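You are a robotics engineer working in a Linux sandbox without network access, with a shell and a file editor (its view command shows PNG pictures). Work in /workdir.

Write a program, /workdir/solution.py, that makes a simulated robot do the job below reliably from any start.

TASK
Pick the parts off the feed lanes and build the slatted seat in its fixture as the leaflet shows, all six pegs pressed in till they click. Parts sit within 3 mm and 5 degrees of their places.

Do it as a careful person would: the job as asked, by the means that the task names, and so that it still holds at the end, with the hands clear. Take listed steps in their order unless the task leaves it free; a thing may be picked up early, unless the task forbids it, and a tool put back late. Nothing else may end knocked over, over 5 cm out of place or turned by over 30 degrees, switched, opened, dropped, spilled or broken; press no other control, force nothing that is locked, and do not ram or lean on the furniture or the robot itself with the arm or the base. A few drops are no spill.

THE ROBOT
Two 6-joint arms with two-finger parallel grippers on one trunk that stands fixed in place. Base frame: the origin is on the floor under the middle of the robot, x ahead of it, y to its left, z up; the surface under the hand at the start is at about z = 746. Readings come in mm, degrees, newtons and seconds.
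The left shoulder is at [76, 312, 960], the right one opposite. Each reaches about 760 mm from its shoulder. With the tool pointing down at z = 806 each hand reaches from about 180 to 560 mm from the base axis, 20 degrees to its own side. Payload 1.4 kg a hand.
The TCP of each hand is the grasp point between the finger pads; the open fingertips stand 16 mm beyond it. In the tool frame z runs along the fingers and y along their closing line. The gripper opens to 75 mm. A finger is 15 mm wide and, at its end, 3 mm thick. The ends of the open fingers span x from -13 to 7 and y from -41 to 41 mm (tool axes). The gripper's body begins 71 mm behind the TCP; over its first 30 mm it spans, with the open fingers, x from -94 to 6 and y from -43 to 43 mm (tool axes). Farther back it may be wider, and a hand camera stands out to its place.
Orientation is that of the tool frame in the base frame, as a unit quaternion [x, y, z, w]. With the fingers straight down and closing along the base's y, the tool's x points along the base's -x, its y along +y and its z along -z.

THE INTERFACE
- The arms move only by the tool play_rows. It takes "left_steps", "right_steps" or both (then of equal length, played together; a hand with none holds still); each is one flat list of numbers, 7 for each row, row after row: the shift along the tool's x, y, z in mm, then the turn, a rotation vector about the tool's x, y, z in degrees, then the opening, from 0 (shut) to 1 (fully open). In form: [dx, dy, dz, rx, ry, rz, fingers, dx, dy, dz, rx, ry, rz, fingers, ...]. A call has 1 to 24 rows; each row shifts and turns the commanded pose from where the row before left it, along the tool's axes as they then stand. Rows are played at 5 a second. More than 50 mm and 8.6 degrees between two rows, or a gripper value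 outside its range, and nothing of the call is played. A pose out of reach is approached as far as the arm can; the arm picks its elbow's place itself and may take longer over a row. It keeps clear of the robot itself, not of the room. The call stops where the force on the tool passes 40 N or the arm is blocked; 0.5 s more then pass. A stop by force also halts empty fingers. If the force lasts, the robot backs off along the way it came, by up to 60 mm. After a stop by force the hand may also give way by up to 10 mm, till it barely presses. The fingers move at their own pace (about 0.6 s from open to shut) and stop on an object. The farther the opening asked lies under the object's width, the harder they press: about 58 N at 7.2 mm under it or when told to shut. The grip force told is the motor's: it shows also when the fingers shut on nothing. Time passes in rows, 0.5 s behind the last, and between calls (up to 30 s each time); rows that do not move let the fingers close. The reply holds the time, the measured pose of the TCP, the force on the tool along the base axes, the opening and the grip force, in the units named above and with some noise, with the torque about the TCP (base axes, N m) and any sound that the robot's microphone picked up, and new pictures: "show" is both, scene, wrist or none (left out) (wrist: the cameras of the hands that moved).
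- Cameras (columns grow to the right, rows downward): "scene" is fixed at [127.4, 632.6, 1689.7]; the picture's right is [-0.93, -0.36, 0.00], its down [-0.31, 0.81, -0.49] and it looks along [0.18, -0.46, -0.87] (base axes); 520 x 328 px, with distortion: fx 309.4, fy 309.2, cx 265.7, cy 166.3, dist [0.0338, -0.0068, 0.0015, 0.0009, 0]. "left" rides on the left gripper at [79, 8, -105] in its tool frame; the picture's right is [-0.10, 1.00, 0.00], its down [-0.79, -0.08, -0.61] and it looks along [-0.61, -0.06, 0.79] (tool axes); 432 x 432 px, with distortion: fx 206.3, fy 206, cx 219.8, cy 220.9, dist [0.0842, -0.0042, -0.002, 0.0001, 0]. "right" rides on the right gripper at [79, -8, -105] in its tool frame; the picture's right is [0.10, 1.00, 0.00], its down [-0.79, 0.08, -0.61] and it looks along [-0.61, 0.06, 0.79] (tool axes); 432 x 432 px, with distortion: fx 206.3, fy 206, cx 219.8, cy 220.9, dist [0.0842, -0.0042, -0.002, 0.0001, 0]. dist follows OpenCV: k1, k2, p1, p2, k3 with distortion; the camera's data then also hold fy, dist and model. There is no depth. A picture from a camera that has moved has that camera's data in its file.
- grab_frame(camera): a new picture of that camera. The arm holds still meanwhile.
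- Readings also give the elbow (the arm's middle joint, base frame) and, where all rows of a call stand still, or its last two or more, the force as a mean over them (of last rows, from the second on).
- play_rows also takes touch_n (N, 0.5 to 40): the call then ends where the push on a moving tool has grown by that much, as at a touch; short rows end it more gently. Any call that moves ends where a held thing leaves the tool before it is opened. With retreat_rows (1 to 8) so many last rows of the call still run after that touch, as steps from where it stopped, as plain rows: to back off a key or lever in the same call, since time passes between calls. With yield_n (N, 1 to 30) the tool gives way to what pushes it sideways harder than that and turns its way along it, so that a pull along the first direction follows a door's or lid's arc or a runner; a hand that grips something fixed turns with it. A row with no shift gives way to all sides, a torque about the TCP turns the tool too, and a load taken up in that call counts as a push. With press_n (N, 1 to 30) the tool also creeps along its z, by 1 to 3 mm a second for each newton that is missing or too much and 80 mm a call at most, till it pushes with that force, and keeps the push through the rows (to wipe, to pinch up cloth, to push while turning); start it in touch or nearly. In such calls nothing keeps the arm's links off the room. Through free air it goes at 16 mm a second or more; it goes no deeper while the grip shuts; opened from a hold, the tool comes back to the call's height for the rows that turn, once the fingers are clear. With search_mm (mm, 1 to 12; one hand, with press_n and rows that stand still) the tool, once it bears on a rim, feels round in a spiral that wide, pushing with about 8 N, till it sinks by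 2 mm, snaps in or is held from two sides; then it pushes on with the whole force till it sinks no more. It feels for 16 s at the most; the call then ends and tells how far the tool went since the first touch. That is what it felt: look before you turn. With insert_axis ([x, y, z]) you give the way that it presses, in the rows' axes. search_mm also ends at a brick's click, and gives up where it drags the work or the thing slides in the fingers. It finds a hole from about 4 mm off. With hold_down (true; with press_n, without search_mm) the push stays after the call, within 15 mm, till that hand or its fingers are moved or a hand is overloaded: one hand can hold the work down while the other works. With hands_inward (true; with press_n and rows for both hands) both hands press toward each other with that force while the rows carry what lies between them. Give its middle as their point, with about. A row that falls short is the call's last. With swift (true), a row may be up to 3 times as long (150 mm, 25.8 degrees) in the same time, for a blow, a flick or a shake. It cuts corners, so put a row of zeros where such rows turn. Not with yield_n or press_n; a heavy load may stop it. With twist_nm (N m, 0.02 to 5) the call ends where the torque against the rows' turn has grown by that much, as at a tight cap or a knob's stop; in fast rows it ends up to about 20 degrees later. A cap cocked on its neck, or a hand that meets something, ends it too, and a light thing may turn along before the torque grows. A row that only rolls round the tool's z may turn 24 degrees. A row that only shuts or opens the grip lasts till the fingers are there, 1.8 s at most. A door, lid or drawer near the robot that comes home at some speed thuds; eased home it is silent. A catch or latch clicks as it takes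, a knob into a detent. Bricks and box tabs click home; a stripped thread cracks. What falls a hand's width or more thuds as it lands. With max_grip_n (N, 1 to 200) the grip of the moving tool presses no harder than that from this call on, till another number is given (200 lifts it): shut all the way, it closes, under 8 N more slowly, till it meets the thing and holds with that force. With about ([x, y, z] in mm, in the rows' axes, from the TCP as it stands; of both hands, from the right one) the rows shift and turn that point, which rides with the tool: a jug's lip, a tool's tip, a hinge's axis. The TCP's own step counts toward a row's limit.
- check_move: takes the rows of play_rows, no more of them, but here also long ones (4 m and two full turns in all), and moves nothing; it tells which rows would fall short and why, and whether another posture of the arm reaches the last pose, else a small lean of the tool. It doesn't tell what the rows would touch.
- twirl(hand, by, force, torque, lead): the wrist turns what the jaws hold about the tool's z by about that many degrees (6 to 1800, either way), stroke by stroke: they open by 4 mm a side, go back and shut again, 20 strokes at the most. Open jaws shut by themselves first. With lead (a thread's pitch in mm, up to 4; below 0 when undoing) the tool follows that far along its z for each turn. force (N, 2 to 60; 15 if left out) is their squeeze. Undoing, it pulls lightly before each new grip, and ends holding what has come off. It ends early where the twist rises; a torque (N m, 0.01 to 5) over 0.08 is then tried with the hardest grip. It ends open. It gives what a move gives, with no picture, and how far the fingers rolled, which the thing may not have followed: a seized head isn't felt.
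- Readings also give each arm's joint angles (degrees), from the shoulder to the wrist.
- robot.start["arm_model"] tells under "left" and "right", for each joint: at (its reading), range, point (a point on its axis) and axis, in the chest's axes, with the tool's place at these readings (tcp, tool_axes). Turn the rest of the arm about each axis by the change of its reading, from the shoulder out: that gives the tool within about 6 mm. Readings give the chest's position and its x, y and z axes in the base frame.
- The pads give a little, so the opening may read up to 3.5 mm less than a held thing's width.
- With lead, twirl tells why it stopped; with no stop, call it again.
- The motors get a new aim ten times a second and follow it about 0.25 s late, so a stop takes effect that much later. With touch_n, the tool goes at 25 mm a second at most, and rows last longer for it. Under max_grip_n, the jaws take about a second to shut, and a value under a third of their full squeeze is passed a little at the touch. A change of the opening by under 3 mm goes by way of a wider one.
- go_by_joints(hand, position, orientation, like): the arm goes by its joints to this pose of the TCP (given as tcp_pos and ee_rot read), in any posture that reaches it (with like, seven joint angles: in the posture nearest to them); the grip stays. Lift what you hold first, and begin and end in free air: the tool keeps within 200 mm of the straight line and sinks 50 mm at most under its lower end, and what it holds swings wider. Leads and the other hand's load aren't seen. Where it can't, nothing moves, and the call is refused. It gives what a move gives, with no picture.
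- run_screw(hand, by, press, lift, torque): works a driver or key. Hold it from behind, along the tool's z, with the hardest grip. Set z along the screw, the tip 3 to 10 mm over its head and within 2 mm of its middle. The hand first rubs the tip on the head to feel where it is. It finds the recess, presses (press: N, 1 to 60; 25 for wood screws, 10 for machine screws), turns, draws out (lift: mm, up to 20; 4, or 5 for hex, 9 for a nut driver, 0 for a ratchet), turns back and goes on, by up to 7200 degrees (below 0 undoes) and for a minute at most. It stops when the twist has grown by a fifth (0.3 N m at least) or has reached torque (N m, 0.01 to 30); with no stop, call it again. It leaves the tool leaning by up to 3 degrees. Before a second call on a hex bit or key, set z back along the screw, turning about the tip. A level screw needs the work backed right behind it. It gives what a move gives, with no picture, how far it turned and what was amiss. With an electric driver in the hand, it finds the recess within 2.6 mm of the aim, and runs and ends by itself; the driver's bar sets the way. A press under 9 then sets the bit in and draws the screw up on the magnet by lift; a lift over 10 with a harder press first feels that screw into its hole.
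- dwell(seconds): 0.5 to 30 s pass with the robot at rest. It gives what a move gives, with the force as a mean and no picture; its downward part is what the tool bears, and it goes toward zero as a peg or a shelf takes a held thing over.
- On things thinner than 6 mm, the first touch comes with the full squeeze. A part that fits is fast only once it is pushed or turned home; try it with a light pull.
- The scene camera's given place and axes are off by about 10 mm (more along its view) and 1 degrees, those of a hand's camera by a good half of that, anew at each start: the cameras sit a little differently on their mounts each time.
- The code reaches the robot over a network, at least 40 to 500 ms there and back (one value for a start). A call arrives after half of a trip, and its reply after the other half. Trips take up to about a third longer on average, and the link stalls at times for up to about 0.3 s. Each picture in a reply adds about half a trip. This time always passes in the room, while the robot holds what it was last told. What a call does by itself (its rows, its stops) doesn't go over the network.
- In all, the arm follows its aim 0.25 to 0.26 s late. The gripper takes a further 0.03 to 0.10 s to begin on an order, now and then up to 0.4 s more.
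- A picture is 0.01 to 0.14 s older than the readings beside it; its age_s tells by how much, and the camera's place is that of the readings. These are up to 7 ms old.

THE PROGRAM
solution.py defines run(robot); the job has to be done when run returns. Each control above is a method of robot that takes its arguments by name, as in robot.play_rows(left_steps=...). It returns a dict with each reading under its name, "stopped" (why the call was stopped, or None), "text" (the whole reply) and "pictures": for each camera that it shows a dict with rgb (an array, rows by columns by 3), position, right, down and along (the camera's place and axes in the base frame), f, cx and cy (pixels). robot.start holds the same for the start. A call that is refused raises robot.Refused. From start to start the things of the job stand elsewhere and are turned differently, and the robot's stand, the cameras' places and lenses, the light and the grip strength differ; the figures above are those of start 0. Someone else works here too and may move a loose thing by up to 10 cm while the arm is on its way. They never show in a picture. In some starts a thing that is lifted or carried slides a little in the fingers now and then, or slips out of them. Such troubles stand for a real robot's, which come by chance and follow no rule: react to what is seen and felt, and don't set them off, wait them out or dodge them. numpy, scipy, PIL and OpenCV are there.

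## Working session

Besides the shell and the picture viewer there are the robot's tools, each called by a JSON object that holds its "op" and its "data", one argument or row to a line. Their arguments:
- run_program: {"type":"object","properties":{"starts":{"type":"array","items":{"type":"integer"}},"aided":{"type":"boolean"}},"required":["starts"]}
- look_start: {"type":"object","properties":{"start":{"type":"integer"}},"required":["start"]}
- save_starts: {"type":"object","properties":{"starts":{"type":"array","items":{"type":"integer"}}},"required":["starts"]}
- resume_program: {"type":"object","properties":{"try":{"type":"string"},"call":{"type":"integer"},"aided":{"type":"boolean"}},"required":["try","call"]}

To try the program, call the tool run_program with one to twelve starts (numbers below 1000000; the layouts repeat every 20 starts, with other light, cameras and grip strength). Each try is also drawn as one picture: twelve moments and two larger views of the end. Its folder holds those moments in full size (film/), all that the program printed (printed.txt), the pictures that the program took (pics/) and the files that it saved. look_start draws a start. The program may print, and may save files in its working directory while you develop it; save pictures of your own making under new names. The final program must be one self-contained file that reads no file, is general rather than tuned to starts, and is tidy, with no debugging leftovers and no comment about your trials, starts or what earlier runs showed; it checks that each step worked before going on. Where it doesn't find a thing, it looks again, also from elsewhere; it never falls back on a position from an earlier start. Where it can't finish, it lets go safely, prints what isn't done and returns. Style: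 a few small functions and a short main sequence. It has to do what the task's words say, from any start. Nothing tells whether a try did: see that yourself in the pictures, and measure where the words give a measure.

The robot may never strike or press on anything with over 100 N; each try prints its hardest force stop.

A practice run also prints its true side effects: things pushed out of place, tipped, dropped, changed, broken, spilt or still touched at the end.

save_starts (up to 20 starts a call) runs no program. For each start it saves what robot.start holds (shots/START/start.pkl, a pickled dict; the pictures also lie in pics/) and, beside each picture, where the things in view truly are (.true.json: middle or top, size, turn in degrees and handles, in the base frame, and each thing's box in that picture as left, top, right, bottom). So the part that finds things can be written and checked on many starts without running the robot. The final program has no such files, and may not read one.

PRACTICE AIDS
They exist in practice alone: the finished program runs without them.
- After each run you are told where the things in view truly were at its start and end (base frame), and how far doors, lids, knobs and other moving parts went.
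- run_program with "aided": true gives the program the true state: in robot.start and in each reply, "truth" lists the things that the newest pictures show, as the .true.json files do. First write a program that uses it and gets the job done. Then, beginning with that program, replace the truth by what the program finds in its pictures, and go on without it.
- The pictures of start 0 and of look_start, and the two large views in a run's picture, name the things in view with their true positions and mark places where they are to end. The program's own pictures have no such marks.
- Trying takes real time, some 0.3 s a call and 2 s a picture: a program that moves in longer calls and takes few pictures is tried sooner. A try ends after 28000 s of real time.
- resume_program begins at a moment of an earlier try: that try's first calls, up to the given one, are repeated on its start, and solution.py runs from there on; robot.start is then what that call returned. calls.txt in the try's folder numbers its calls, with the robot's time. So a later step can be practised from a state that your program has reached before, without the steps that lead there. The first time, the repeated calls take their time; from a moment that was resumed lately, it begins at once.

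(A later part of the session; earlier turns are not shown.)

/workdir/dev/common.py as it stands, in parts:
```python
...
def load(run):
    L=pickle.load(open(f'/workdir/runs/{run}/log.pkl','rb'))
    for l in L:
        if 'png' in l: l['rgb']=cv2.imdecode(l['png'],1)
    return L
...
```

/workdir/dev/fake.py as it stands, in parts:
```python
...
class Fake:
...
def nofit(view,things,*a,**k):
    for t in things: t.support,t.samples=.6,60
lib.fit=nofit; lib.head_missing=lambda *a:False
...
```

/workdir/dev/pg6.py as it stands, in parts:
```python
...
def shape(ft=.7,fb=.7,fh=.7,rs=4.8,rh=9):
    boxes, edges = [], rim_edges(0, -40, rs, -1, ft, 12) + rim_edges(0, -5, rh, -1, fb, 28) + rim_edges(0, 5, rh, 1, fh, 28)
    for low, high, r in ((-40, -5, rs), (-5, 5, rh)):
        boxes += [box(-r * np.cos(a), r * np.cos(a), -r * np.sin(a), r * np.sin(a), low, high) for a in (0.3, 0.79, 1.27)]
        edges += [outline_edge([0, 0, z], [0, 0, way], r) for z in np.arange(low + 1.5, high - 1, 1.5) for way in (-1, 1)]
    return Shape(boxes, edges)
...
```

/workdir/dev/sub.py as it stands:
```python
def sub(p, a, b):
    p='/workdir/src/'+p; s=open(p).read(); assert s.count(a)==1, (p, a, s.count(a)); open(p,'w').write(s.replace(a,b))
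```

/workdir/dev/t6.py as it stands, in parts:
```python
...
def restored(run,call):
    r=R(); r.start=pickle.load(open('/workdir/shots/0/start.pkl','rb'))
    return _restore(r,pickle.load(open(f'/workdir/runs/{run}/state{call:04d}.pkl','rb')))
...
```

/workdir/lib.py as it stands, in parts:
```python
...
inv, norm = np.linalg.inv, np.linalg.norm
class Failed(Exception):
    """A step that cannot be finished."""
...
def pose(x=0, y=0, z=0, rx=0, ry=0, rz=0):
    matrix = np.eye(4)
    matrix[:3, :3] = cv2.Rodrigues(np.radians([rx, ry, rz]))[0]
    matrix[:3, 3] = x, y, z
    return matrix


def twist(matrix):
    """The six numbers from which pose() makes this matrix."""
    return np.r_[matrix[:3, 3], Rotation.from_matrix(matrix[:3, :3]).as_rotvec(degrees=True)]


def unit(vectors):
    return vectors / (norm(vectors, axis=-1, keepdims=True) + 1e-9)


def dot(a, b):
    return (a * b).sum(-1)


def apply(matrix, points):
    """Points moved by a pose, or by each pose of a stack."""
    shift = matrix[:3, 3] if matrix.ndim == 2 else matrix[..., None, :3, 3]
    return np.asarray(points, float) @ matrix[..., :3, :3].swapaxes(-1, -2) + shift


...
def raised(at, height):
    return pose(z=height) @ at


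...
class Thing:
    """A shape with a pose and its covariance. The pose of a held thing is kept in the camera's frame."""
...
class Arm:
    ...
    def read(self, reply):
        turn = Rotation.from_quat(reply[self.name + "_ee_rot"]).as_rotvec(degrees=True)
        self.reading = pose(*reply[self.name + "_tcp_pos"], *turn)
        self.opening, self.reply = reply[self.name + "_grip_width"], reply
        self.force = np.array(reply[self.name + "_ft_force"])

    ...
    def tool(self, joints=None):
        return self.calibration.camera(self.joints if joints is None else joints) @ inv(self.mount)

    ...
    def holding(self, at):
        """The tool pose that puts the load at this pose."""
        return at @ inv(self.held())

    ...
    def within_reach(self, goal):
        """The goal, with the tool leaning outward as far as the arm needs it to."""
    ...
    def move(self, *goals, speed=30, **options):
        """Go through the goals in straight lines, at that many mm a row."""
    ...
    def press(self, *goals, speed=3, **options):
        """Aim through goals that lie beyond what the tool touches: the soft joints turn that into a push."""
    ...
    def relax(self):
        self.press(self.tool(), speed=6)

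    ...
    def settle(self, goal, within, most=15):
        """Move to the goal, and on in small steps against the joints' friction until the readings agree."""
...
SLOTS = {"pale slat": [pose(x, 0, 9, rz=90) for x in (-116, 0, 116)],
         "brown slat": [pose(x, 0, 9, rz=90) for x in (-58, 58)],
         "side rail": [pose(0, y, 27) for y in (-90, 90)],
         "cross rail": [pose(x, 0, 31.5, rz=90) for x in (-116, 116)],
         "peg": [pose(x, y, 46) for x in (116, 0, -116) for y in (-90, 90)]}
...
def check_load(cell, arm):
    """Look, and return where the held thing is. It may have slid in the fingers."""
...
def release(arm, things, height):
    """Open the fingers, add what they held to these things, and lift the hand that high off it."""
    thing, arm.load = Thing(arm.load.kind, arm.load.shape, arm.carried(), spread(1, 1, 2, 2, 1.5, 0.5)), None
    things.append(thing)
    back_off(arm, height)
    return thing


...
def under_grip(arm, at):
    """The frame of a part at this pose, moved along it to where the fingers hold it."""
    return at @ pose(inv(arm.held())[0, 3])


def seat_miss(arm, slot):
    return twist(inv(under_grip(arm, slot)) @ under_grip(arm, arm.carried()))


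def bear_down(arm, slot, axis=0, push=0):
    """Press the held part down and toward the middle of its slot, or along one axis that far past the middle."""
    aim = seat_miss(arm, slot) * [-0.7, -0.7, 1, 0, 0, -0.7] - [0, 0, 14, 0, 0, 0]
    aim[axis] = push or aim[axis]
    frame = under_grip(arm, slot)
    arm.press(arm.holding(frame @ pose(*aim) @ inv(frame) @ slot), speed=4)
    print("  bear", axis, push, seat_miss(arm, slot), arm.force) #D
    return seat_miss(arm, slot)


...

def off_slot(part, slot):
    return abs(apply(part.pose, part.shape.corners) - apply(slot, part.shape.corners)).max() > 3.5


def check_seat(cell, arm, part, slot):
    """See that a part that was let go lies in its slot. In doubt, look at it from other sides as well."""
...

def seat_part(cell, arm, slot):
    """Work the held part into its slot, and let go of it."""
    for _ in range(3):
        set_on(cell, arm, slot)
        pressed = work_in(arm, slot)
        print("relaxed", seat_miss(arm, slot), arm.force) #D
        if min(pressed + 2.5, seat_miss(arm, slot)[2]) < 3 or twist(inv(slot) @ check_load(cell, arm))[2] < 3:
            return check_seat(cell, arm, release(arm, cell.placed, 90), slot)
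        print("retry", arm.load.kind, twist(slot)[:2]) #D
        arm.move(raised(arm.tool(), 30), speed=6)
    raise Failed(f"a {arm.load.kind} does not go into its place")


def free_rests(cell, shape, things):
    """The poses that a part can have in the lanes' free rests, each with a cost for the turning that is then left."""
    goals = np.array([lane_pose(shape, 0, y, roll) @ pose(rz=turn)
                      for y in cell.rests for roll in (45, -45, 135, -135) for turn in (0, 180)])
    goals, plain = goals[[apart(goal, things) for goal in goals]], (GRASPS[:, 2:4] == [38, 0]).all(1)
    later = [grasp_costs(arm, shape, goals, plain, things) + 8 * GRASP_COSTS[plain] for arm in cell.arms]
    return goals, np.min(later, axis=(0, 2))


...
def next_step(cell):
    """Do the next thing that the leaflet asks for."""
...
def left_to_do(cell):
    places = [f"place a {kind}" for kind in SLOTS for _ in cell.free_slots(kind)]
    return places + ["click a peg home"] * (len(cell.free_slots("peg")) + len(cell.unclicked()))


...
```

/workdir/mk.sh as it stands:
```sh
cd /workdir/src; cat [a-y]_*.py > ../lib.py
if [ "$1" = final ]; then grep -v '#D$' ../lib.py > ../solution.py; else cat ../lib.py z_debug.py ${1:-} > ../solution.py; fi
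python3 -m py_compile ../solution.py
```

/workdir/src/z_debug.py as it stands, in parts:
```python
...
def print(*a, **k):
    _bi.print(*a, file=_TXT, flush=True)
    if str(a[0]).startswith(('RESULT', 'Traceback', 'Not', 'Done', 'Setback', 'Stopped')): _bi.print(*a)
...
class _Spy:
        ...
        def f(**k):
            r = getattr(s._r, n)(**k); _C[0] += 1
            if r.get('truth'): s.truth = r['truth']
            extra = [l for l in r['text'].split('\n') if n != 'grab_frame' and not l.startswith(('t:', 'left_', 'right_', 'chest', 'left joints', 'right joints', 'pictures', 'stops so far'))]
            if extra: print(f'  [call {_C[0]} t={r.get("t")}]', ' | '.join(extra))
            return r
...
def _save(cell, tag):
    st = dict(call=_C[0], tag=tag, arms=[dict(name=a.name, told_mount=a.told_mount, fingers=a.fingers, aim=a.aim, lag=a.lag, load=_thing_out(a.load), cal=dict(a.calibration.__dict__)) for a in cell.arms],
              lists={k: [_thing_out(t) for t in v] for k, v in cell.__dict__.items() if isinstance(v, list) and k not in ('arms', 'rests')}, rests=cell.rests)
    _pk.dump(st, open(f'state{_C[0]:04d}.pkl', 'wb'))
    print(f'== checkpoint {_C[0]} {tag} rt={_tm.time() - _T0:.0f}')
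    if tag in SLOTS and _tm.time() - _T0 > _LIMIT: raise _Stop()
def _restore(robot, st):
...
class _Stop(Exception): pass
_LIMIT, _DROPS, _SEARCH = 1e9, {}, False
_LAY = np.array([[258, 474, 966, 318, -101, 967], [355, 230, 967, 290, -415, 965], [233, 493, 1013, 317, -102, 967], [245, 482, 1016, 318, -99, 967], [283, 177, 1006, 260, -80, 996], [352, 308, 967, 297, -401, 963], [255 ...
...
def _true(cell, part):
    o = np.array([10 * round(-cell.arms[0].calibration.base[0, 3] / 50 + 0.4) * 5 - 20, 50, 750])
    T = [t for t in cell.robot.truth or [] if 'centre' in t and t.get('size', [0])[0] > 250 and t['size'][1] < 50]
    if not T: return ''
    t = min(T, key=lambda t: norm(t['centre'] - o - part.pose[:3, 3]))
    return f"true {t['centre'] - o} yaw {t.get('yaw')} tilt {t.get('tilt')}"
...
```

```bash
cd /workdir/dev; python3 - <<'E'
p='/workdir/src/f_parts.py'; s=open(p).read()
a=s.index('def bear_down'); b=s.index('def off_slot')
s=s[:a]+'''def bear_down(arm, slot, spot, push):
    """Press the held part down, and sideways toward a spot in its slot by aiming that far past it."""
    miss, frame = seat_miss(arm, slot), under_grip(arm, slot)
    aim = pose(*spot + push * unit(1.5 * spot - miss[:2]), miss[2] - 14, rz=-miss[5] * push / 10)
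    arm.press(arm.holding(frame @ aim @ inv(frame) @ slot), speed=4)
    print("  bear", abs(spot).argmax(), push * np.sign(spot.sum()), seat_miss(arm, slot), arm.force) #D
    return seat_miss(arm, slot)


def stroke(arm, slot, spot):
    """Slide the held part till it has passed a spot in its slot or has dropped in. False if it meets a stop."""
    for push in (6, 14, 22):
        miss = bear_down(arm, slot, spot, push)
        if dot(miss[:2] - spot, spot) > 0 or miss[2] < 0.5:
            return True
    return False


def work_in(arm, slot):
    """Slide the held part to and fro till it has dropped into its slot or meets stops all round. Returns its height."""
    first, stops = int(arm.load.kind != "side rail"), 0
    for k in range(12):
        axis, miss = (first + k // 2) % 2, seat_miss(arm, slot)
        if miss[2] < 0.5 or stops == 4:
            break
        way = -way if k % 2 else np.copysign(1, -miss[axis])
        stops = 0 if stroke(arm, slot, np.eye(2)[axis] * way * (2 + k / 4)) else stops + 1
    height = seat_miss(arm, slot)[2]
    arm.relax()
    return height


def set_on(cell, arm, slot):
    """Bring the held part over its slot, looking twice, and lower it onto the rim. Slats keep off the high walls."""
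    rim = 19 if arm.load.kind == "cross rail" else 10
    inward = -np.sign(slot[0, 3]) * (arm.load.kind == "pale slat")
    at = lambda height, aside: arm.holding(pose(aside * inward, 0, height) @ slot)
    for height in (50, 30):
        arm.settle(arm.within_reach(at(height, 1.5)), 2)
        check_load(cell, arm)
    arm.move(at(rim + 9, 1.5))
    arm.settle(at(rim + 4, 0.5), 1)
    print("hover", seat_miss(arm, slot)) #D
    arm.press(at(rim - 12, 0))
    print("down", seat_miss(arm, slot), arm.force) #D


'''+s[b:]
a=s.index('def seat_part'); b=s.index('def free_rests')
s=s[:a]+'''def seat_part(cell, arm, slot):
    """Work the held part into its slot, see that no corner of it is caught on the rim, and let go of it."""
    corners = arm.load.shape.corners
    for highest in (6, 7, 9):
        set_on(cell, arm, slot)
        felt = work_in(arm, slot)
        print("relaxed", seat_miss(arm, slot), arm.force) #D
        heights = (apply(inv(slot) @ check_load(cell, arm), corners) - corners)[:, 2]
        print("heights", round(felt, 1), heights.mean().round(1), heights.max().round(1), _true(cell, Thing("", None, slot, None))) #D
        if min(felt + 2.5, heights.mean()) < 3 and heights.max() < highest:
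            return check_seat(cell, arm, release(arm, cell.placed, 90), slot)
        print("retry", arm.load.kind, twist(slot)[:2]) #D
        arm.move(raised(arm.tool(), 30), speed=6)
    raise Failed(f"a {arm.load.kind} does not go into its place")


'''+s[b:]
open(p,'w').write(s)
E
cd ..; sh mk.sh; python3 -m pyflakes lib.py 2>&1 | head
```

```text
python3.13: No module named pyflakes
```

```bash
cd /workdir; python3 - <<'E'
import sys; sys.path.insert(0,'dev')
from sub import sub
sub('z_debug.py',"    if tag in SLOTS and _tm.time() - _T0 > _LIMIT: raise _Stop()","    if tag in SLOTS and _tm.time() - _T0 > _LIMIT or tag == _UNTIL: raise _Stop()")
sub('z_debug.py',"_LIMIT, _DROPS, _SEARCH = 1e9, {}, False","_LIMIT, _DROPS, _SEARCH, _UNTIL = 1e9, {}, False, None")
E
printf '\n_LIMIT, _UNTIL = 900, "brown slat"\n' > src/x_t33.txt; sh mk.sh x_t33.txt; cd dev; python3 - <<'E' 2>&1 | tail -12 | cut -c1-200
from fake import *
cell=restored('032_start319',153); f=Fake(cell,load('032_start319')[40]); cell.robot=f; f.w=42
lib.next_step(cell); print(len(lib.left_to_do(cell)))
cell=restored('031_start208',518); f=Fake(cell,load('031_start208')[100]); cell.robot=f
lib.next_step(cell); lib.next_step(cell); print(len(lib.left_to_do(cell)))
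E
```

```text
  File "<stdin>", line 3, in <module>
  File "/workdir/lib.py", line 1688, in next_step
    return fit_part(cell, kind)
  File "/workdir/lib.py", line 1444, in fit_part
    pick_part(cell, arm, part, grasp)
    ~~~~~~~~~^^^^^^^^^^^^^^^^^^^^^^^^
  File "/workdir/lib.py", line 1286, in pick_part
    look_at_part(cell, arm, part)
    ~~~~~~~~~~~~^^^^^^^^^^^^^^^^^
  File "/workdir/lib.py", line 1275, in look_at_part
    raise Failed(f"a {part.kind} is no longer where it was seen")
lib.Failed: a pale slat is no longer where it was seen
```

```bash
cd /workdir/dev; sed -i 's/t.support,t.samples=.6,60/t.support,t.samples=.95,100/' fake.py; python3 - <<'E' 2>&1 | grep -v "settled\|refind" | tail -40 | cut -c1-200
from fake import *
cell=restored('032_start319',153); f=Fake(cell,load('032_start319')[40]); cell.robot=f; f.w=42
lib.next_step(cell); print(len(lib.left_to_do(cell)))
cell=restored('031_start208',518); f=Fake(cell,load('031_start208')[100]); cell.robot=f
lib.next_step(cell); print(len(lib.left_to_do(cell)))
E
```

```text
opening 42
in hand [ 0.03 -0.   -0.02  0.   -0.   -0.  ]
hover [ 0.02  0.03 13.99 -0.    0.   -0.  ]
down [ 0.02  0.03 -2.02 -0.    0.   -0.  ] [0 0 0]
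relaxed [ 0.04  0.06 -2.03 -0.    0.   -0.  ] [0 0 0]
heights -2.0 -2.0 -2.0 
seen [ 0.04  0.06 -2.03 -0.    0.    0.  ] 0.7916666666666666
placed pale slat [0. 0. 0. 0. 0. 0.] 0.7916666666666666 
19
plan [ 1.07  0.53  0.24  2.98  0.43 39.78] right [ 215.1  -241.28   28.3     0.12   -0.29   -0.  ] [-116.  -90.] 270 [0. 0. 0. 9. 0.]
peg at [ 215.1  -241.28   30.      0.      0.      0.  ] 0.7916666666666666
peg at [ 215.1  -241.28   30.      0.      0.      0.  ] 0.7916666666666666
opening 16.5
in hand [-0.01 -0.   -0.   -0.    0.    0.  ] 0.7916666666666666 True
hover 0.3998158802962135 [ 0.03 -0.01 39.99 -0.    0.    0.  ] [  -0.01    0.      9.   -127.28 -127.28    0.  ]
pushed [ 0.03 -0.01 39.99 -0.    0.    0.  ] [0 0 0]
felt [ 0.03 -0.01 39.99 -0.    0.    0.  ] [0 0 0] [ 0.02  0.03 39.99]
! peg not in [ 0.03 -0.01 39.99 -0.    0.    0.  ]
hover 0.3998158802962135 [-0.13  1.98 39.99 -0.    0.    0.  ] [  -0.01    0.      9.   -127.28 -127.28    0.  ]
pushed [-0.13  1.98 39.99 -0.    0.    0.  ] [0 0 0]
felt [-0.13  1.98 39.99 -0.    0.    0.  ] [0 0 0] [-1.97  0.22 39.99]
! peg not in [-0.13  1.98 39.99 -0.    0.    0.  ]
hover 0.3998158802962135 [ 0.19 -2.01 39.99 -0.    0.    0.  ] [  -0.01    0.      9.   -127.28 -127.28    0.  ]
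pushed [ 0.19 -2.01 39.99 -0.    0.    0.  ] [0 0 0]
felt [ 0.19 -2.01 39.99 -0.    0.    0.  ] [0 0 0] [ 2.01 -0.16 39.99]
! peg not in [ 0.19 -2.01 39.99 -0.    0.    0.  ]
hover 0.3998158802962135 [-0.33  4.47 39.98 -0.    0.    0.  ] [  -0.01    0.      9.   -127.28 -127.28    0.  ]
pushed [-0.33  4.47 39.98 -0.    0.    0.  ] [0 0 0]
felt [-0.33  4.47 39.98 -0.    0.    0.  ] [0 0 0] [-4.46  0.46 39.98]
! peg not in [-0.33  4.47 39.98 -0.    0.    0.  ]
Traceback (most recent call last):
  File "<stdin>", line 5, in <module>
  File "/workdir/lib.py", line 1685, in next_step
    return fit_peg(cell)
  File "/workdir/lib.py", line 1666, in fit_peg
    start_peg(cell, arm, slot)
    ~~~~~~~~~^^^^^^^^^^^^^^^^^
  File "/workdir/lib.py", line 1586, in start_peg
    raise Failed("a peg does not go into its hole")
lib.Failed: a peg does not go into its hole
```

{"op": "run_program", "data": {
  "starts": [307,308,309,311,312,313,314,315,319,301,317,204],
  "aided": true
}}

```text
start 307: the program ran to its end; ended at 392 s after 252 calls; force stops 0; side effects: none; picture: runs/033_start307/film.png
truly, at the start (base frame, mm): pale seat slat middle [430.0, 528.0, 791.0], turned 0.0 degrees; brown seat slat middle [430.0, 393.0, 791.0], turned 0.0 degrees; pale seat slat middle [430.0, -209.0, 791.0], turned 0.0 degrees; brown seat slat middle [430.0, -344.0, 791.0], turned 0.0 degrees; pale seat slat middle [430.0, 258.0, 791.0], turned 0.0 degrees; square side rail middle [430.0, 317.0, 789.0], turned 0.0 degrees; square side rail middle [430.0, -150.0, 789.0], turned 0.0 degrees; flat cross rail middle [430.0, 457.0, 788.0], turned 0.0 degrees; flat cross rail middle [430.0, -280.0, 788.0], turned 0.0 degrees; brown peg middle [674.0, 339.0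, 762.0], turned -74.0 degrees; brown peg middle [698.0, -7.0, 762.0], turned 145.0 degrees; brown peg middle [696.0, 185.0, 762.0], turned -66.0 degrees; brown peg middle [676.0, -191.0, 762.0], turned 57.0 degrees; brown peg middle [644.0, 294.0, 762.0], turned -163.0 degrees; brown peg middle [603.0, -9.0, 762.0], turned -106.0 degrees
truly, at the end (base frame, mm): pale seat slat middle [546.0, 50.0, 759.0], turned 90.0 degrees; brown seat slat middle [430.0, 393.0, 791.0], turned 0.0 degrees; pale seat slat middle [314.0, 50.0, 759.0], turned 90.0 degrees; brown seat slat middle [430.0, -344.0, 791.0], turned 0.0 degrees; pale seat slat middle [430.0, 50.0, 759.0], turned -90.0 degrees; square side rail middle [430.0, 317.0, 789.0], turned 0.0 degrees; square side rail middle [430.0, -150.0, 789.0], turned 0.0 degrees; flat cross rail middle [430.0, 457.0, 788.0], turned 0.0 degrees; flat cross rail middle [430.0, -280.0, 788.0], turned 0.0 degrees; brown peg middle [674.0, 339.0, 762.0], turned -74.0 degrees; brown peg middle [698.0, -7.0, 762.0], turned 145.0 degrees; brown peg middle [696.0, 185.0, 762.0], turned -66.0 degrees; brown peg middle [676.0, -191.0, 762.0], turned 57.0 degrees; brown peg middle [644.0, 294.0, 762.0], turned -163.0 degrees; brown peg middle [603.0, -9.0, 762.0], turned -106.0 degrees; leaflet middle [823.0, 69.0, 873.0], turned -90.0 degrees
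RESULT time limit

start 308: the program ran to its end; ended at 701 s after 346 calls; force stops 0; side effects: none; picture: runs/033_start308/film.png
truly, at the start (base frame, mm): pale seat slat middle [330.0, 528.0, 791.0], turned 0.0 degrees; brown seat slat middle [330.0, 393.0, 791.0], turned 0.0 degrees; pale seat slat middle [330.0, -209.0, 791.0], turned 0.0 degrees; brown seat slat middle [330.0, -344.0, 791.0], turned 0.0 degrees; pale seat slat middle [330.0, 258.0, 791.0], turned 0.0 degrees; square side rail middle [330.0, 317.0, 789.0], turned 0.0 degrees; square side rail middle [330.0, -150.0, 789.0], turned 0.0 degrees; flat cross rail middle [330.0, 457.0, 788.0], turned 0.0 degrees; flat cross rail middle [330.0, -280.0, 788.0], turned 0.0 degrees; brown peg middle [545.0, -191.0, 762.0], turned -100.0 degrees; brown peg middle [579.0, -28.0, 762.0], turned -106.0 degrees; brown peg middle [481.0, 102.0, 756.0], turned 89.0 degrees; brown peg middle [581.0, -133.0, 762.0], turned 118.0 degrees; brown peg middle [536.0, -120.0, 762.0], turned 3.0 degrees
truly, at the end (base frame, mm): pale seat slat middle [446.0, 50.0, 759.0], turned -90.0 degrees; brown seat slat middle [330.0, 393.0, 791.0], turned 0.0 degrees; pale seat slat middle [330.0, 50.0, 759.0], turned 90.0 degrees; brown seat slat middle [330.0, -344.0, 791.0], turned 0.0 degrees; pale seat slat middle [214.0, 50.0, 759.0], turned 90.0 degrees; square side rail middle [330.0, 317.0, 789.0], turned 0.0 degrees; square side rail middle [330.0, -150.0, 789.0], turned 0.0 degrees; flat cross rail middle [330.0, 457.0, 788.0], turned 0.0 degrees; flat cross rail middle [330.0, -280.0, 788.0], turned 0.0 degrees; brown peg middle [545.0, -191.0, 762.0], turned -100.0 degrees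; brown peg middle [579.0, -28.0, 762.0], turned -106.0 degrees; brown peg middle [513.0, 62.0, 762.0], turned -133.0 degrees; brown peg middle [581.0, -133.0, 762.0], turned 118.0 degrees; leaflet middle [722.0, 38.0, 873.0], turned -90.0 degrees
Setback: the left hand did not get to its place.
RESULT time limit

start 309: the program ran to its end; ended at 331 s after 218 calls; force stops 0; side effects: none; picture: runs/033_start309/film.png
truly, at the start (base frame, mm): pale seat slat middle [430.0, 528.0, 791.0], turned 0.0 degrees; brown seat slat middle [430.0, 393.0, 791.0], turned 0.0 degrees; pale seat slat middle [430.0, -209.0, 791.0], turned 0.0 degrees; brown seat slat middle [430.0, -344.0, 791.0], turned 0.0 degrees; pale seat slat middle [430.0, 258.0, 791.0], turned 0.0 degrees; square side rail middle [430.0, 317.0, 789.0], turned 0.0 degrees; square side rail middle [430.0, -150.0, 789.0], turned 0.0 degrees; flat cross rail middle [430.0, 457.0, 788.0], turned 0.0 degrees; flat cross rail middle [430.0, -280.0, 788.0], turned 0.0 degrees; brown peg middle [645.0, -157.0, 762.0], turned -89.0 degrees; brown peg middle [599.0, -73.0, 762.0], turned -68.0 degrees; brown peg middle [591.0, -20.0, 762.0], turned -22.0 degrees; brown peg middle [682.0, -160.0, 762.0], turned 51.0 degrees; brown peg middle [598.0, 183.0, 762.0], turned -42.0 degrees; brown peg middle [614.0, 91.0, 762.0], turned 135.0 degrees
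truly, at the end (base frame, mm): pale seat slat middle [546.0, 50.0, 759.0], turned 90.0 degrees; brown seat slat middle [430.0, 393.0, 791.0], turned 0.0 degrees; pale seat slat middle [314.0, 50.0, 759.0], turned 90.0 degrees; brown seat slat middle [430.0, -344.0, 791.0], turned 0.0 degrees; pale seat slat middle [430.0, 50.0, 759.0], turned -90.0 degrees; square side rail middle [430.0, 317.0, 789.0], turned 0.0 degrees; square side rail middle [430.0, -150.0, 789.0], turned 0.0 degrees; flat cross rail middle [430.0, 457.0, 788.0], turned 0.0 degrees; flat cross rail middle [430.0, -280.0, 788.0], turned 0.0 degrees; brown peg middle [645.0, -157.0, 762.0], turned -89.0 degrees; brown peg middle [599.0, -73.0, 762.0], turned -68.0 degrees; brown peg middle [591.0, -20.0, 762.0], turned -22.0 degrees; brown peg middle [682.0, -160.0, 762.0], turned 51.0 degrees; brown peg middle [598.0, 183.0, 762.0], turned -42.0 degrees; brown peg middle [614.0, 91.0, 762.0], turned 135.0 degrees
RESULT time limit

start 311: the program ran to its end; ended at 325 s after 219 calls; force stops 0; side effects: none; picture: runs/033_start311/film.png
truly, at the start (base frame, mm): pale seat slat middle [430.0, 528.0, 791.0], turned 0.0 degrees; brown seat slat middle [430.0, 393.0, 791.0], turned 0.0 degrees; pale seat slat middle [430.0, -209.0, 791.0], turned 0.0 degrees; brown seat slat middle [430.0, -344.0, 791.0], turned 0.0 degrees; pale seat slat middle [430.0, 258.0, 791.0], turned 0.0 degrees; square side rail middle [430.0, 317.0, 789.0], turned 0.0 degrees; square side rail middle [430.0, -150.0, 789.0], turned 0.0 degrees; flat cross rail middle [430.0, 457.0, 788.0], turned 0.0 degrees; flat cross rail middle [430.0, -280.0, 788.0], turned 0.0 degrees; brown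 peg middle [675.0, 380.0, 762.0], turned 154.0 degrees; brown peg middle [668.0, -90.0, 766.0], turned 99.0 degrees; brown peg middle [615.0, -2.0, 762.0], turned 101.0 degrees; brown peg middle [594.0, 68.0, 762.0], turned -136.0 degrees; brown peg middle [731.0, -185.0, 762.0], turned 63.0 degrees; brown peg middle [658.0, -157.0, 762.0], turned 138.0 degrees
truly, at the end (base frame, mm): pale seat slat middle [546.0, 50.0, 759.0], turned 90.0 degrees; brown seat slat middle [430.0, 393.0, 791.0], turned 0.0 degrees; pale seat slat middle [314.0, 50.0, 759.0], turned 90.0 degrees; brown seat slat middle [430.0, -344.0, 791.0], turned 0.0 degrees; pale seat slat middle [430.0, 50.0, 759.0], turned -90.0 degrees; square side rail middle [430.0, 317.0, 789.0], turned 0.0 degrees; square side rail middle [430.0, -150.0, 789.0], turned 0.0 degrees; flat cross rail middle [430.0, 457.0, 788.0], turned 0.0 degrees; flat cross rail middle [430.0, -280.0, 788.0], turned 0.0 degrees; brown peg middle [668.0, -90.0, 766.0], turned 99.0 degrees; brown peg middle [615.0, -2.0, 762.0], turned 101.0 degrees; brown peg middle [594.0, 68.0, 762.0], turned -136.0 degrees; brown peg middle [731.0, -185.0, 762.0], turned 63.0 degrees; brown peg middle [658.0, -157.0, 762.0], turned 138.0 degrees; leaflet middle [809.0, 95.0, 873.0], turned -87.0 degrees
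RESULT time limit

start 312: the program ran to its end; ended at 323 s after 220 calls; force stops 0; side effects: none; picture: runs/033_start312/film.png
truly, at the start (base frame, mm): pale seat slat middle [430.0, 528.0, 791.0], turned 0.0 degrees; brown seat slat middle [430.0, 393.0, 791.0], turned 0.0 degrees; pale seat slat middle [430.0, -209.0, 791.0], turned 0.0 degrees; brown seat slat middle [430.0, -344.0, 791.0], turned 0.0 degrees; pale seat slat middle [430.0, 258.0, 791.0], turned 0.0 degrees; square side rail middle [430.0, 317.0, 789.0], turned 0.0 degrees; square side rail middle [430.0, -150.0, 789.0], turned 0.0 degrees; flat cross rail middle [430.0, 457.0, 788.0], turned 0.0 degrees; flat cross rail middle [430.0, -280.0, 788.0], turned 0.0 degrees; brown peg middle [592.0, 36.0, 762.0], turned -11.0 degrees; brown peg middle [666.0, 294.0, 762.0], turned 89.0 degrees; brown peg middle [697.0, -58.0, 762.0], turned -136.0 degrees; brown peg middle [618.0, 88.0, 762.0], turned 94.0 degrees; brown peg middle [588.0, 139.0, 762.0], turned 61.0 degrees; brown peg middle [678.0, -135.0, 762.0], turned 133.0 degrees
truly, at the end (base frame, mm): pale seat slat middle [546.0, 50.0, 759.0], turned 90.0 degrees; brown seat slat middle [430.0, 393.0, 791.0], turned 0.0 degrees; pale seat slat middle [314.0, 50.0, 759.0], turned 90.0 degrees; brown seat slat middle [430.0, -344.0, 791.0], turned 0.0 degrees; pale seat slat middle [430.0, 50.0, 759.0], turned -90.0 degrees; square side rail middle [430.0, 317.0, 789.0], turned 0.0 degrees; square side rail middle [430.0, -150.0, 789.0], turned 0.0 degrees; flat cross rail middle [430.0, 457.0, 788.0], turned 0.0 degrees; flat cross rail middle [430.0, -280.0, 788.0], turned 0.0 degrees; brown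 peg middle [592.0, 36.0, 762.0], turned -11.0 degrees; brown peg middle [666.0, 294.0, 762.0], turned 89.0 degrees; brown peg middle [618.0, 88.0, 762.0], turned 94.0 degrees; brown peg middle [588.0, 139.0, 762.0], turned 61.0 degrees; brown peg middle [678.0, -135.0, 762.0], turned 133.0 degrees; leaflet middle [824.0, 50.0, 873.0], turned -90.0 degrees
RESULT time limit

start 313: the program ran to its end; ended at 545 s after 327 calls; force stops 0; side effects: none; picture: runs/033_start313/film.png
truly, at the start (base frame, mm): pale seat slat middle [380.0, 528.0, 791.0], turned 0.0 degrees; brown seat slat middle [380.0, 393.0, 791.0], turned 0.0 degrees; pale seat slat middle [380.0, -209.0, 791.0], turned 0.0 degrees; brown seat slat middle [380.0, -344.0, 791.0], turned 0.0 degrees; pale seat slat middle [380.0, 258.0, 791.0], turned 0.0 degrees; square side rail middle [380.0, 317.0, 789.0], turned 0.0 degrees; square side rail middle [380.0, -150.0, 789.0], turned 0.0 degrees; flat cross rail middle [380.0, 457.0, 788.0], turned 0.0 degrees; flat cross rail middle [380.0, -280.0, 788.0], turned 0.0 degrees; brown peg middle [610.0, 283.0, 762.0], turned -140.0 degrees; brown peg middle [656.0, 361.0, 762.0], turned 64.0 degrees; brown peg middle [648.0, -94.0, 762.0], turned 101.0 degrees; brown peg middle [538.0, -78.0, 753.0], turned -127.0 degrees; brown peg middle [614.0, -177.0, 762.0], turned -75.0 degrees; brown peg middle [553.0, 3.0, 762.0], turned 98.0 degrees
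truly, at the end (base frame, mm): pale seat slat middle [380.0, 50.0, 759.0], turned -90.0 degrees; brown seat slat middle [380.0, 393.0, 791.0], turned 0.0 degrees; pale seat slat middle [264.0, 50.0, 759.0], turned 90.0 degrees; brown seat slat middle [380.0, -344.0, 791.0], turned 0.0 degrees; pale seat slat middle [496.0, 50.0, 759.0], turned -90.0 degrees; square side rail middle [380.0, 317.0, 789.0], turned 0.0 degrees; square side rail middle [380.0, -150.0, 789.0], turned 0.0 degrees; flat cross rail middle [380.0, 457.0, 788.0], turned 0.0 degrees; flat cross rail middle [380.0, -280.0, 788.0], turned 0.0 degrees; brown peg middle [610.0, 283.0, 762.0], turned -140.0 degrees; brown peg middle [656.0, 361.0, 762.0], turned 64.0 degrees; brown peg middle [648.0, -94.0, 762.0], turned 101.0 degrees; brown peg middle [556.0, -61.0, 748.0], turned 17.0 degrees; brown peg middle [614.0, -177.0, 762.0], turned -75.0 degrees; brown peg middle [553.0, 3.0, 762.0], turned 98.0 degrees; leaflet middle [772.0, 107.0, 873.0], turned -90.0 degrees
RESULT time limit

start 314: the program ran to its end; ended at 323 s after 210 calls; force stops 0; side effects: none; picture: runs/033_start314/film.png
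truly, at the start (base frame, mm): pale seat slat middle [430.0, 528.0, 791.0], turned 0.0 degrees; brown seat slat middle [430.0, 393.0, 791.0], turned 0.0 degrees; pale seat slat middle [430.0, -209.0, 791.0], turned 0.0 degrees; brown seat slat middle [430.0, -344.0, 791.0], turned 0.0 degrees; pale seat slat middle [430.0, 258.0, 791.0], turned 0.0 degrees; square side rail middle [430.0, 317.0, 789.0], turned 0.0 degrees; square side rail middle [430.0, -150.0, 789.0], turned 0.0 degrees; flat cross rail middle [430.0, 457.0, 788.0], turned 0.0 degrees; flat cross rail middle [430.0, -280.0, 788.0], turned 0.0 degrees; brown peg middle [639.0, -235.0, 762.0], turned -81.0 degrees; brown peg middle [680.0, 182.0, 762.0], turned 148.0 degrees; brown peg middle [675.0, 341.0, 762.0], turned -136.0 degrees; brown peg middle [597.0, -69.0, 762.0], turned -130.0 degrees; brown peg middle [607.0, 91.0, 762.0], turned -171.0 degrees; brown peg middle [593.0, 2.0, 762.0], turned -54.0 degrees
truly, at the end (base frame, mm): pale seat slat middle [546.0, 50.0, 759.0], turned 90.0 degrees; brown seat slat middle [430.0, 393.0, 791.0], turned 0.0 degrees; pale seat slat middle [314.0, 50.0, 759.0], turned 90.0 degrees; brown seat slat middle [430.0, -344.0, 791.0], turned 0.0 degrees; pale seat slat middle [430.0, 50.0, 759.0], turned -90.0 degrees; square side rail middle [430.0, 317.0, 789.0], turned 0.0 degrees; square side rail middle [430.0, -150.0, 789.0], turned 0.0 degrees; flat cross rail middle [430.0, 457.0, 788.0], turned 0.0 degrees; flat cross rail middle [430.0, -280.0, 788.0], turned 0.0 degrees; brown peg middle [639.0, -235.0, 762.0], turned -81.0 degrees; brown peg middle [680.0, 182.0, 762.0], turned 148.0 degrees; brown peg middle [675.0, 341.0, 762.0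], turned -136.0 degrees; brown peg middle [597.0, -69.0, 762.0], turned -130.0 degrees; brown peg middle [607.0, 91.0, 762.0], turned -171.0 degrees; brown peg middle [593.0, 2.0, 762.0], turned -54.0 degrees
RESULT time limit

start 315: the program ran to its end; ended at 401 s after 259 calls; force stops 0; side effects: none; picture: runs/033_start315/film.png
truly, at the start (base frame, mm): pale seat slat middle [430.0, 528.0, 791.0], turned 0.0 degrees; brown seat slat middle [430.0, 393.0, 791.0], turned 0.0 degrees; pale seat slat middle [430.0, -209.0, 791.0], turned 0.0 degrees; brown seat slat middle [430.0, -344.0, 791.0], turned 0.0 degrees; pale seat slat middle [430.0, 258.0, 791.0], turned 0.0 degrees; square side rail middle [430.0, 317.0, 789.0], turned 0.0 degrees; square side rail middle [430.0, -150.0, 789.0], turned 0.0 degrees; flat cross rail middle [430.0, 457.0, 788.0], turned 0.0 degrees; flat cross rail middle [430.0, -280.0, 788.0], turned 0.0 degrees; brown peg middle [633.0, -126.0, 762.0], turned 3.0 degrees; brown peg middle [623.0, 6.0, 762.0], turned -147.0 degrees; brown peg middle [671.0, -134.0, 762.0], turned 98.0 degrees; brown peg middle [623.0, 181.0, 762.0], turned -12.0 degrees; brown peg middle [661.0, -243.0, 762.0], turned -161.0 degrees; brown peg middle [683.0, 122.0, 762.0], turned 88.0 degrees
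truly, at the end (base frame, mm): pale seat slat middle [546.0, 50.0, 759.0], turned 90.0 degrees; brown seat slat middle [430.0, 393.0, 791.0], turned 0.0 degrees; pale seat slat middle [314.0, 50.0, 759.0], turned 90.0 degrees; brown seat slat middle [430.0, -344.0, 791.0], turned 0.0 degrees; pale seat slat middle [430.0, 50.0, 759.0], turned -90.0 degrees; square side rail middle [430.0, 317.0, 789.0], turned 0.0 degrees; square side rail middle [430.0, -150.0, 789.0], turned 0.0 degrees; flat cross rail middle [430.0, 457.0, 788.0], turned 0.0 degrees; flat cross rail middle [430.0, -280.0, 788.0], turned 0.0 degrees; brown peg middle [633.0, -126.0, 762.0], turned 3.0 degrees; brown peg middle [623.0, 6.0, 762.0], turned -147.0 degrees; brown peg middle [671.0, -134.0, 762.0], turned 98.0 degrees; brown peg middle [661.0, -243.0, 762.0], turned -161.0 degrees; brown peg middle [683.0, 122.0, 762.0], turned 88.0 degrees; leaflet middle [810.0, 11.0, 873.0], turned -91.0 degrees
Setback: the pale slat slipped out of the fingers.
RESULT time limit

start 319: the program ran to its end; ended at 272 s after 175 calls; force stops 0; side effects: none; picture: runs/033_start319/film.png
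truly, at the start (base frame, mm): pale seat slat middle [430.0, 528.0, 791.0], turned 0.0 degrees; brown seat slat middle [430.0, 393.0, 791.0], turned 0.0 degrees; pale seat slat middle [430.0, -209.0, 791.0], turned 0.0 degrees; brown seat slat middle [430.0, -344.0, 791.0], turned 0.0 degrees; pale seat slat middle [430.0, 258.0, 791.0], turned 0.0 degrees; square side rail middle [430.0, 317.0, 789.0], turned 0.0 degrees; square side rail middle [430.0, -150.0, 789.0], turned 0.0 degrees; flat cross rail middle [430.0, 457.0, 788.0], turned 0.0 degrees; flat cross rail middle [430.0, -280.0, 788.0], turned 0.0 degrees; brown peg middle [591.0, 63.0, 762.0], turned -146.0 degrees; brown peg middle [624.0, 231.0, 762.0], turned 10.0 degrees; brown peg middle [591.0, 117.0, 762.0], turned -102.0 degrees; brown peg middle [589.0, 21.0, 762.0], turned 60.0 degrees; brown peg middle [692.0, -105.0, 762.0], turned -51.0 degrees; brown peg middle [658.0, -161.0, 762.0], turned 172.0 degrees
truly, at the end (base frame, mm): pale seat slat middle [546.0, 50.0, 759.0], turned 90.0 degrees; brown seat slat middle [430.0, 393.0, 791.0], turned 0.0 degrees; pale seat slat middle [314.0, 50.0, 759.0], turned 90.0 degrees; brown seat slat middle [430.0, -344.0, 791.0], turned 0.0 degrees; pale seat slat middle [430.0, 50.0, 759.0], turned -90.0 degrees; square side rail middle [430.0, 317.0, 789.0], turned 0.0 degrees; square side rail middle [430.0, -150.0, 789.0], turned 0.0 degrees; flat cross rail middle [430.0, 457.0, 788.0], turned 0.0 degrees; flat cross rail middle [430.0, -280.0, 788.0], turned 0.0 degrees; brown peg middle [591.0, 63.0, 762.0], turned -146.0 degrees; brown peg middle [591.0, 117.0, 762.0], turned -102.0 degrees; brown peg middle [589.0, 21.0, 762.0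], turned 60.0 degrees; brown peg middle [692.0, -105.0, 762.0], turned -51.0 degrees; brown peg middle [658.0, -161.0, 762.0], turned 172.0 degrees; leaflet middle [824.0, 50.0, 873.0], turned -90.0 degrees
RESULT time limit

start 301: the program ran to its end; ended at 406 s after 262 calls; force stops 0; side effects: none; picture: runs/033_start301/film.png
truly, at the start (base frame, mm): pale seat slat middle [380.0, 528.0, 791.0], turned 0.0 degrees; brown seat slat middle [380.0, 393.0, 791.0], turned 0.0 degrees; pale seat slat middle [380.0, -209.0, 791.0], turned 0.0 degrees; brown seat slat middle [380.0, -344.0, 791.0], turned 0.0 degrees; pale seat slat middle [380.0, 258.0, 791.0], turned 0.0 degrees; square side rail middle [380.0, 317.0, 789.0], turned 0.0 degrees; square side rail middle [380.0, -150.0, 789.0], turned 0.0 degrees; flat cross rail middle [380.0, 457.0, 788.0], turned 0.0 degrees; flat cross rail middle [380.0, -280.0, 788.0], turned 0.0 degrees; brown peg middle [624.0, 262.0, 762.0], turned 38.0 degrees; brown peg middle [592.0, -143.0, 762.0], turned 34.0 degrees; brown peg middle [648.0, 6.0, 762.0], turned -39.0 degrees; brown peg middle [547.0, -12.0, 762.0], turned 31.0 degrees; brown peg middle [547.0, 68.0, 762.0], turned -145.0 degrees
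truly, at the end (base frame, mm): pale seat slat middle [380.0, 50.0, 759.0], turned -90.0 degrees; brown seat slat middle [380.0, 393.0, 791.0], turned 0.0 degrees; pale seat slat middle [264.0, 50.0, 759.0], turned 90.0 degrees; brown seat slat middle [380.0, -344.0, 791.0], turned 0.0 degrees; pale seat slat middle [496.0, 50.0, 759.0], turned -90.0 degrees; square side rail middle [380.0, 317.0, 789.0], turned 0.0 degrees; square side rail middle [380.0, -150.0, 789.0], turned 0.0 degrees; flat cross rail middle [380.0, 457.0, 788.0], turned 0.0 degrees; flat cross rail middle [380.0, -280.0, 788.0], turned 0.0 degrees; brown peg middle [624.0, 262.0, 762.0], turned 38.0 degrees; brown peg middle [592.0, -143.0, 762.0], turned 34.0 degrees; brown peg middle [581.0, 251.0, 762.0], turned 68.0 degrees; brown peg middle [547.0, -12.0, 762.0], turned 31.0 degrees; brown peg middle [547.0, 68.0, 762.0], turned -145.0 degrees
RESULT time limit

start 317: the program ran to its end; ended at 286 s after 157 calls; force stops 0; side effects: none; picture: runs/033_start317/film.png
truly, at the start (base frame, mm): pale seat slat middle [330.0, 528.0, 791.0], turned 0.0 degrees; brown seat slat middle [330.0, 393.0, 791.0], turned 0.0 degrees; pale seat slat middle [330.0, -209.0, 791.0], turned 0.0 degrees; brown seat slat middle [330.0, -344.0, 791.0], turned 0.0 degrees; pale seat slat middle [330.0, 258.0, 791.0], turned 0.0 degrees; square side rail middle [330.0, 317.0, 789.0], turned 0.0 degrees; square side rail middle [330.0, -150.0, 789.0], turned 0.0 degrees; flat cross rail middle [330.0, 457.0, 788.0], turned 0.0 degrees; flat cross rail middle [330.0, -280.0, 788.0], turned 0.0 degrees; brown peg middle [597.0, 280.0, 762.0], turned 145.0 degrees; brown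 peg middle [573.0, 230.0, 762.0], turned 162.0 degrees; brown peg middle [542.0, 348.0, 762.0], turned -57.0 degrees; brown peg middle [556.0, -111.0, 762.0], turned 173.0 degrees; brown peg middle [545.0, -219.0, 762.0], turned -52.0 degrees; brown peg middle [573.0, -37.0, 766.0], turned 50.0 degrees
truly, at the end (base frame, mm): pale seat slat middle [214.0, 50.0, 759.0], turned -90.0 degrees; brown seat slat middle [330.0, 393.0, 791.0], turned 0.0 degrees; pale seat slat middle [330.0, 50.0, 759.0], turned 90.0 degrees; brown seat slat middle [330.0, -344.0, 791.0], turned 0.0 degrees; pale seat slat middle [446.0, 50.0, 759.0], turned -90.0 degrees; square side rail middle [330.0, 317.0, 789.0], turned 0.0 degrees; square side rail middle [330.0, -150.0, 789.0], turned 0.0 degrees; flat cross rail middle [330.0, 457.0, 788.0], turned 0.0 degrees; flat cross rail middle [330.0, -280.0, 788.0], turned 0.0 degrees; brown peg middle [597.0, 280.0, 762.0], turned 145.0 degrees; brown peg middle [573.0, 230.0, 762.0], turned 162.0 degrees; brown peg middle [542.0, 348.0, 762.0], turned -57.0 degrees; brown peg middle [556.0, -111.0, 762.0], turned 173.0 degrees; brown peg middle [545.0, -219.0, 762.0], turned -52.0 degrees; brown peg middle [573.0, -37.0, 766.0], turned 50.0 degrees
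RESULT time limit

start 204: the program ran to its end; ended at 237 s after 147 calls; force stops 0; side effects: none; picture: runs/033_start204/film.png
truly, at the start (base frame, mm): pale seat slat middle [330.0, 528.0, 791.0], turned 0.0 degrees; brown seat slat middle [330.0, 393.0, 791.0], turned 0.0 degrees; pale seat slat middle [330.0, -209.0, 791.0], turned 0.0 degrees; brown seat slat middle [330.0, -344.0, 791.0], turned 0.0 degrees; pale seat slat middle [330.0, 258.0, 791.0], turned 0.0 degrees; square side rail middle [330.0, 317.0, 789.0], turned 0.0 degrees; square side rail middle [330.0, -150.0, 789.0], turned 0.0 degrees; flat cross rail middle [330.0, 457.0, 788.0], turned 0.0 degrees; flat cross rail middle [330.0, -280.0, 788.0], turned 0.0 degrees; brown peg middle [498.0, 108.0, 762.0], turned 108.0 degrees; brown peg middle [608.0, 371.0, 762.0], turned 26.0 degrees; brown peg middle [497.0, -5.0, 762.0], turned 164.0 degrees; brown peg middle [519.0, 288.0, 762.0], turned -31.0 degrees; brown peg middle [673.0, 198.0, 762.0], turned -70.0 degrees; brown peg middle [497.0, 69.0, 762.0], turned 106.0 degrees
truly, at the end (base frame, mm): pale seat slat middle [214.0, 50.0, 759.0], turned -90.0 degrees; brown seat slat middle [330.0, 393.0, 791.0], turned 0.0 degrees; pale seat slat middle [330.0, 50.0, 759.0], turned 90.0 degrees; brown seat slat middle [330.0, -344.0, 791.0], turned 0.0 degrees; pale seat slat middle [446.0, 50.0, 759.0], turned -90.0 degrees; square side rail middle [330.0, 317.0, 789.0], turned 0.0 degrees; square side rail middle [330.0, -150.0, 789.0], turned 0.0 degrees; flat cross rail middle [330.0, 457.0, 788.0], turned 0.0 degrees; flat cross rail middle [330.0, -280.0, 788.0], turned 0.0 degrees; brown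 peg middle [498.0, 108.0, 762.0], turned 108.0 degrees; brown peg middle [608.0, 371.0, 762.0], turned 26.0 degrees; brown peg middle [497.0, -5.0, 762.0], turned 164.0 degrees; brown peg middle [519.0, 288.0, 762.0], turned -31.0 degrees; brown peg middle [497.0, 69.0, 762.0], turned 106.0 degrees; leaflet middle [707.0, -45.0, 873.0], turned -89.0 degrees
RESULT time limit
```

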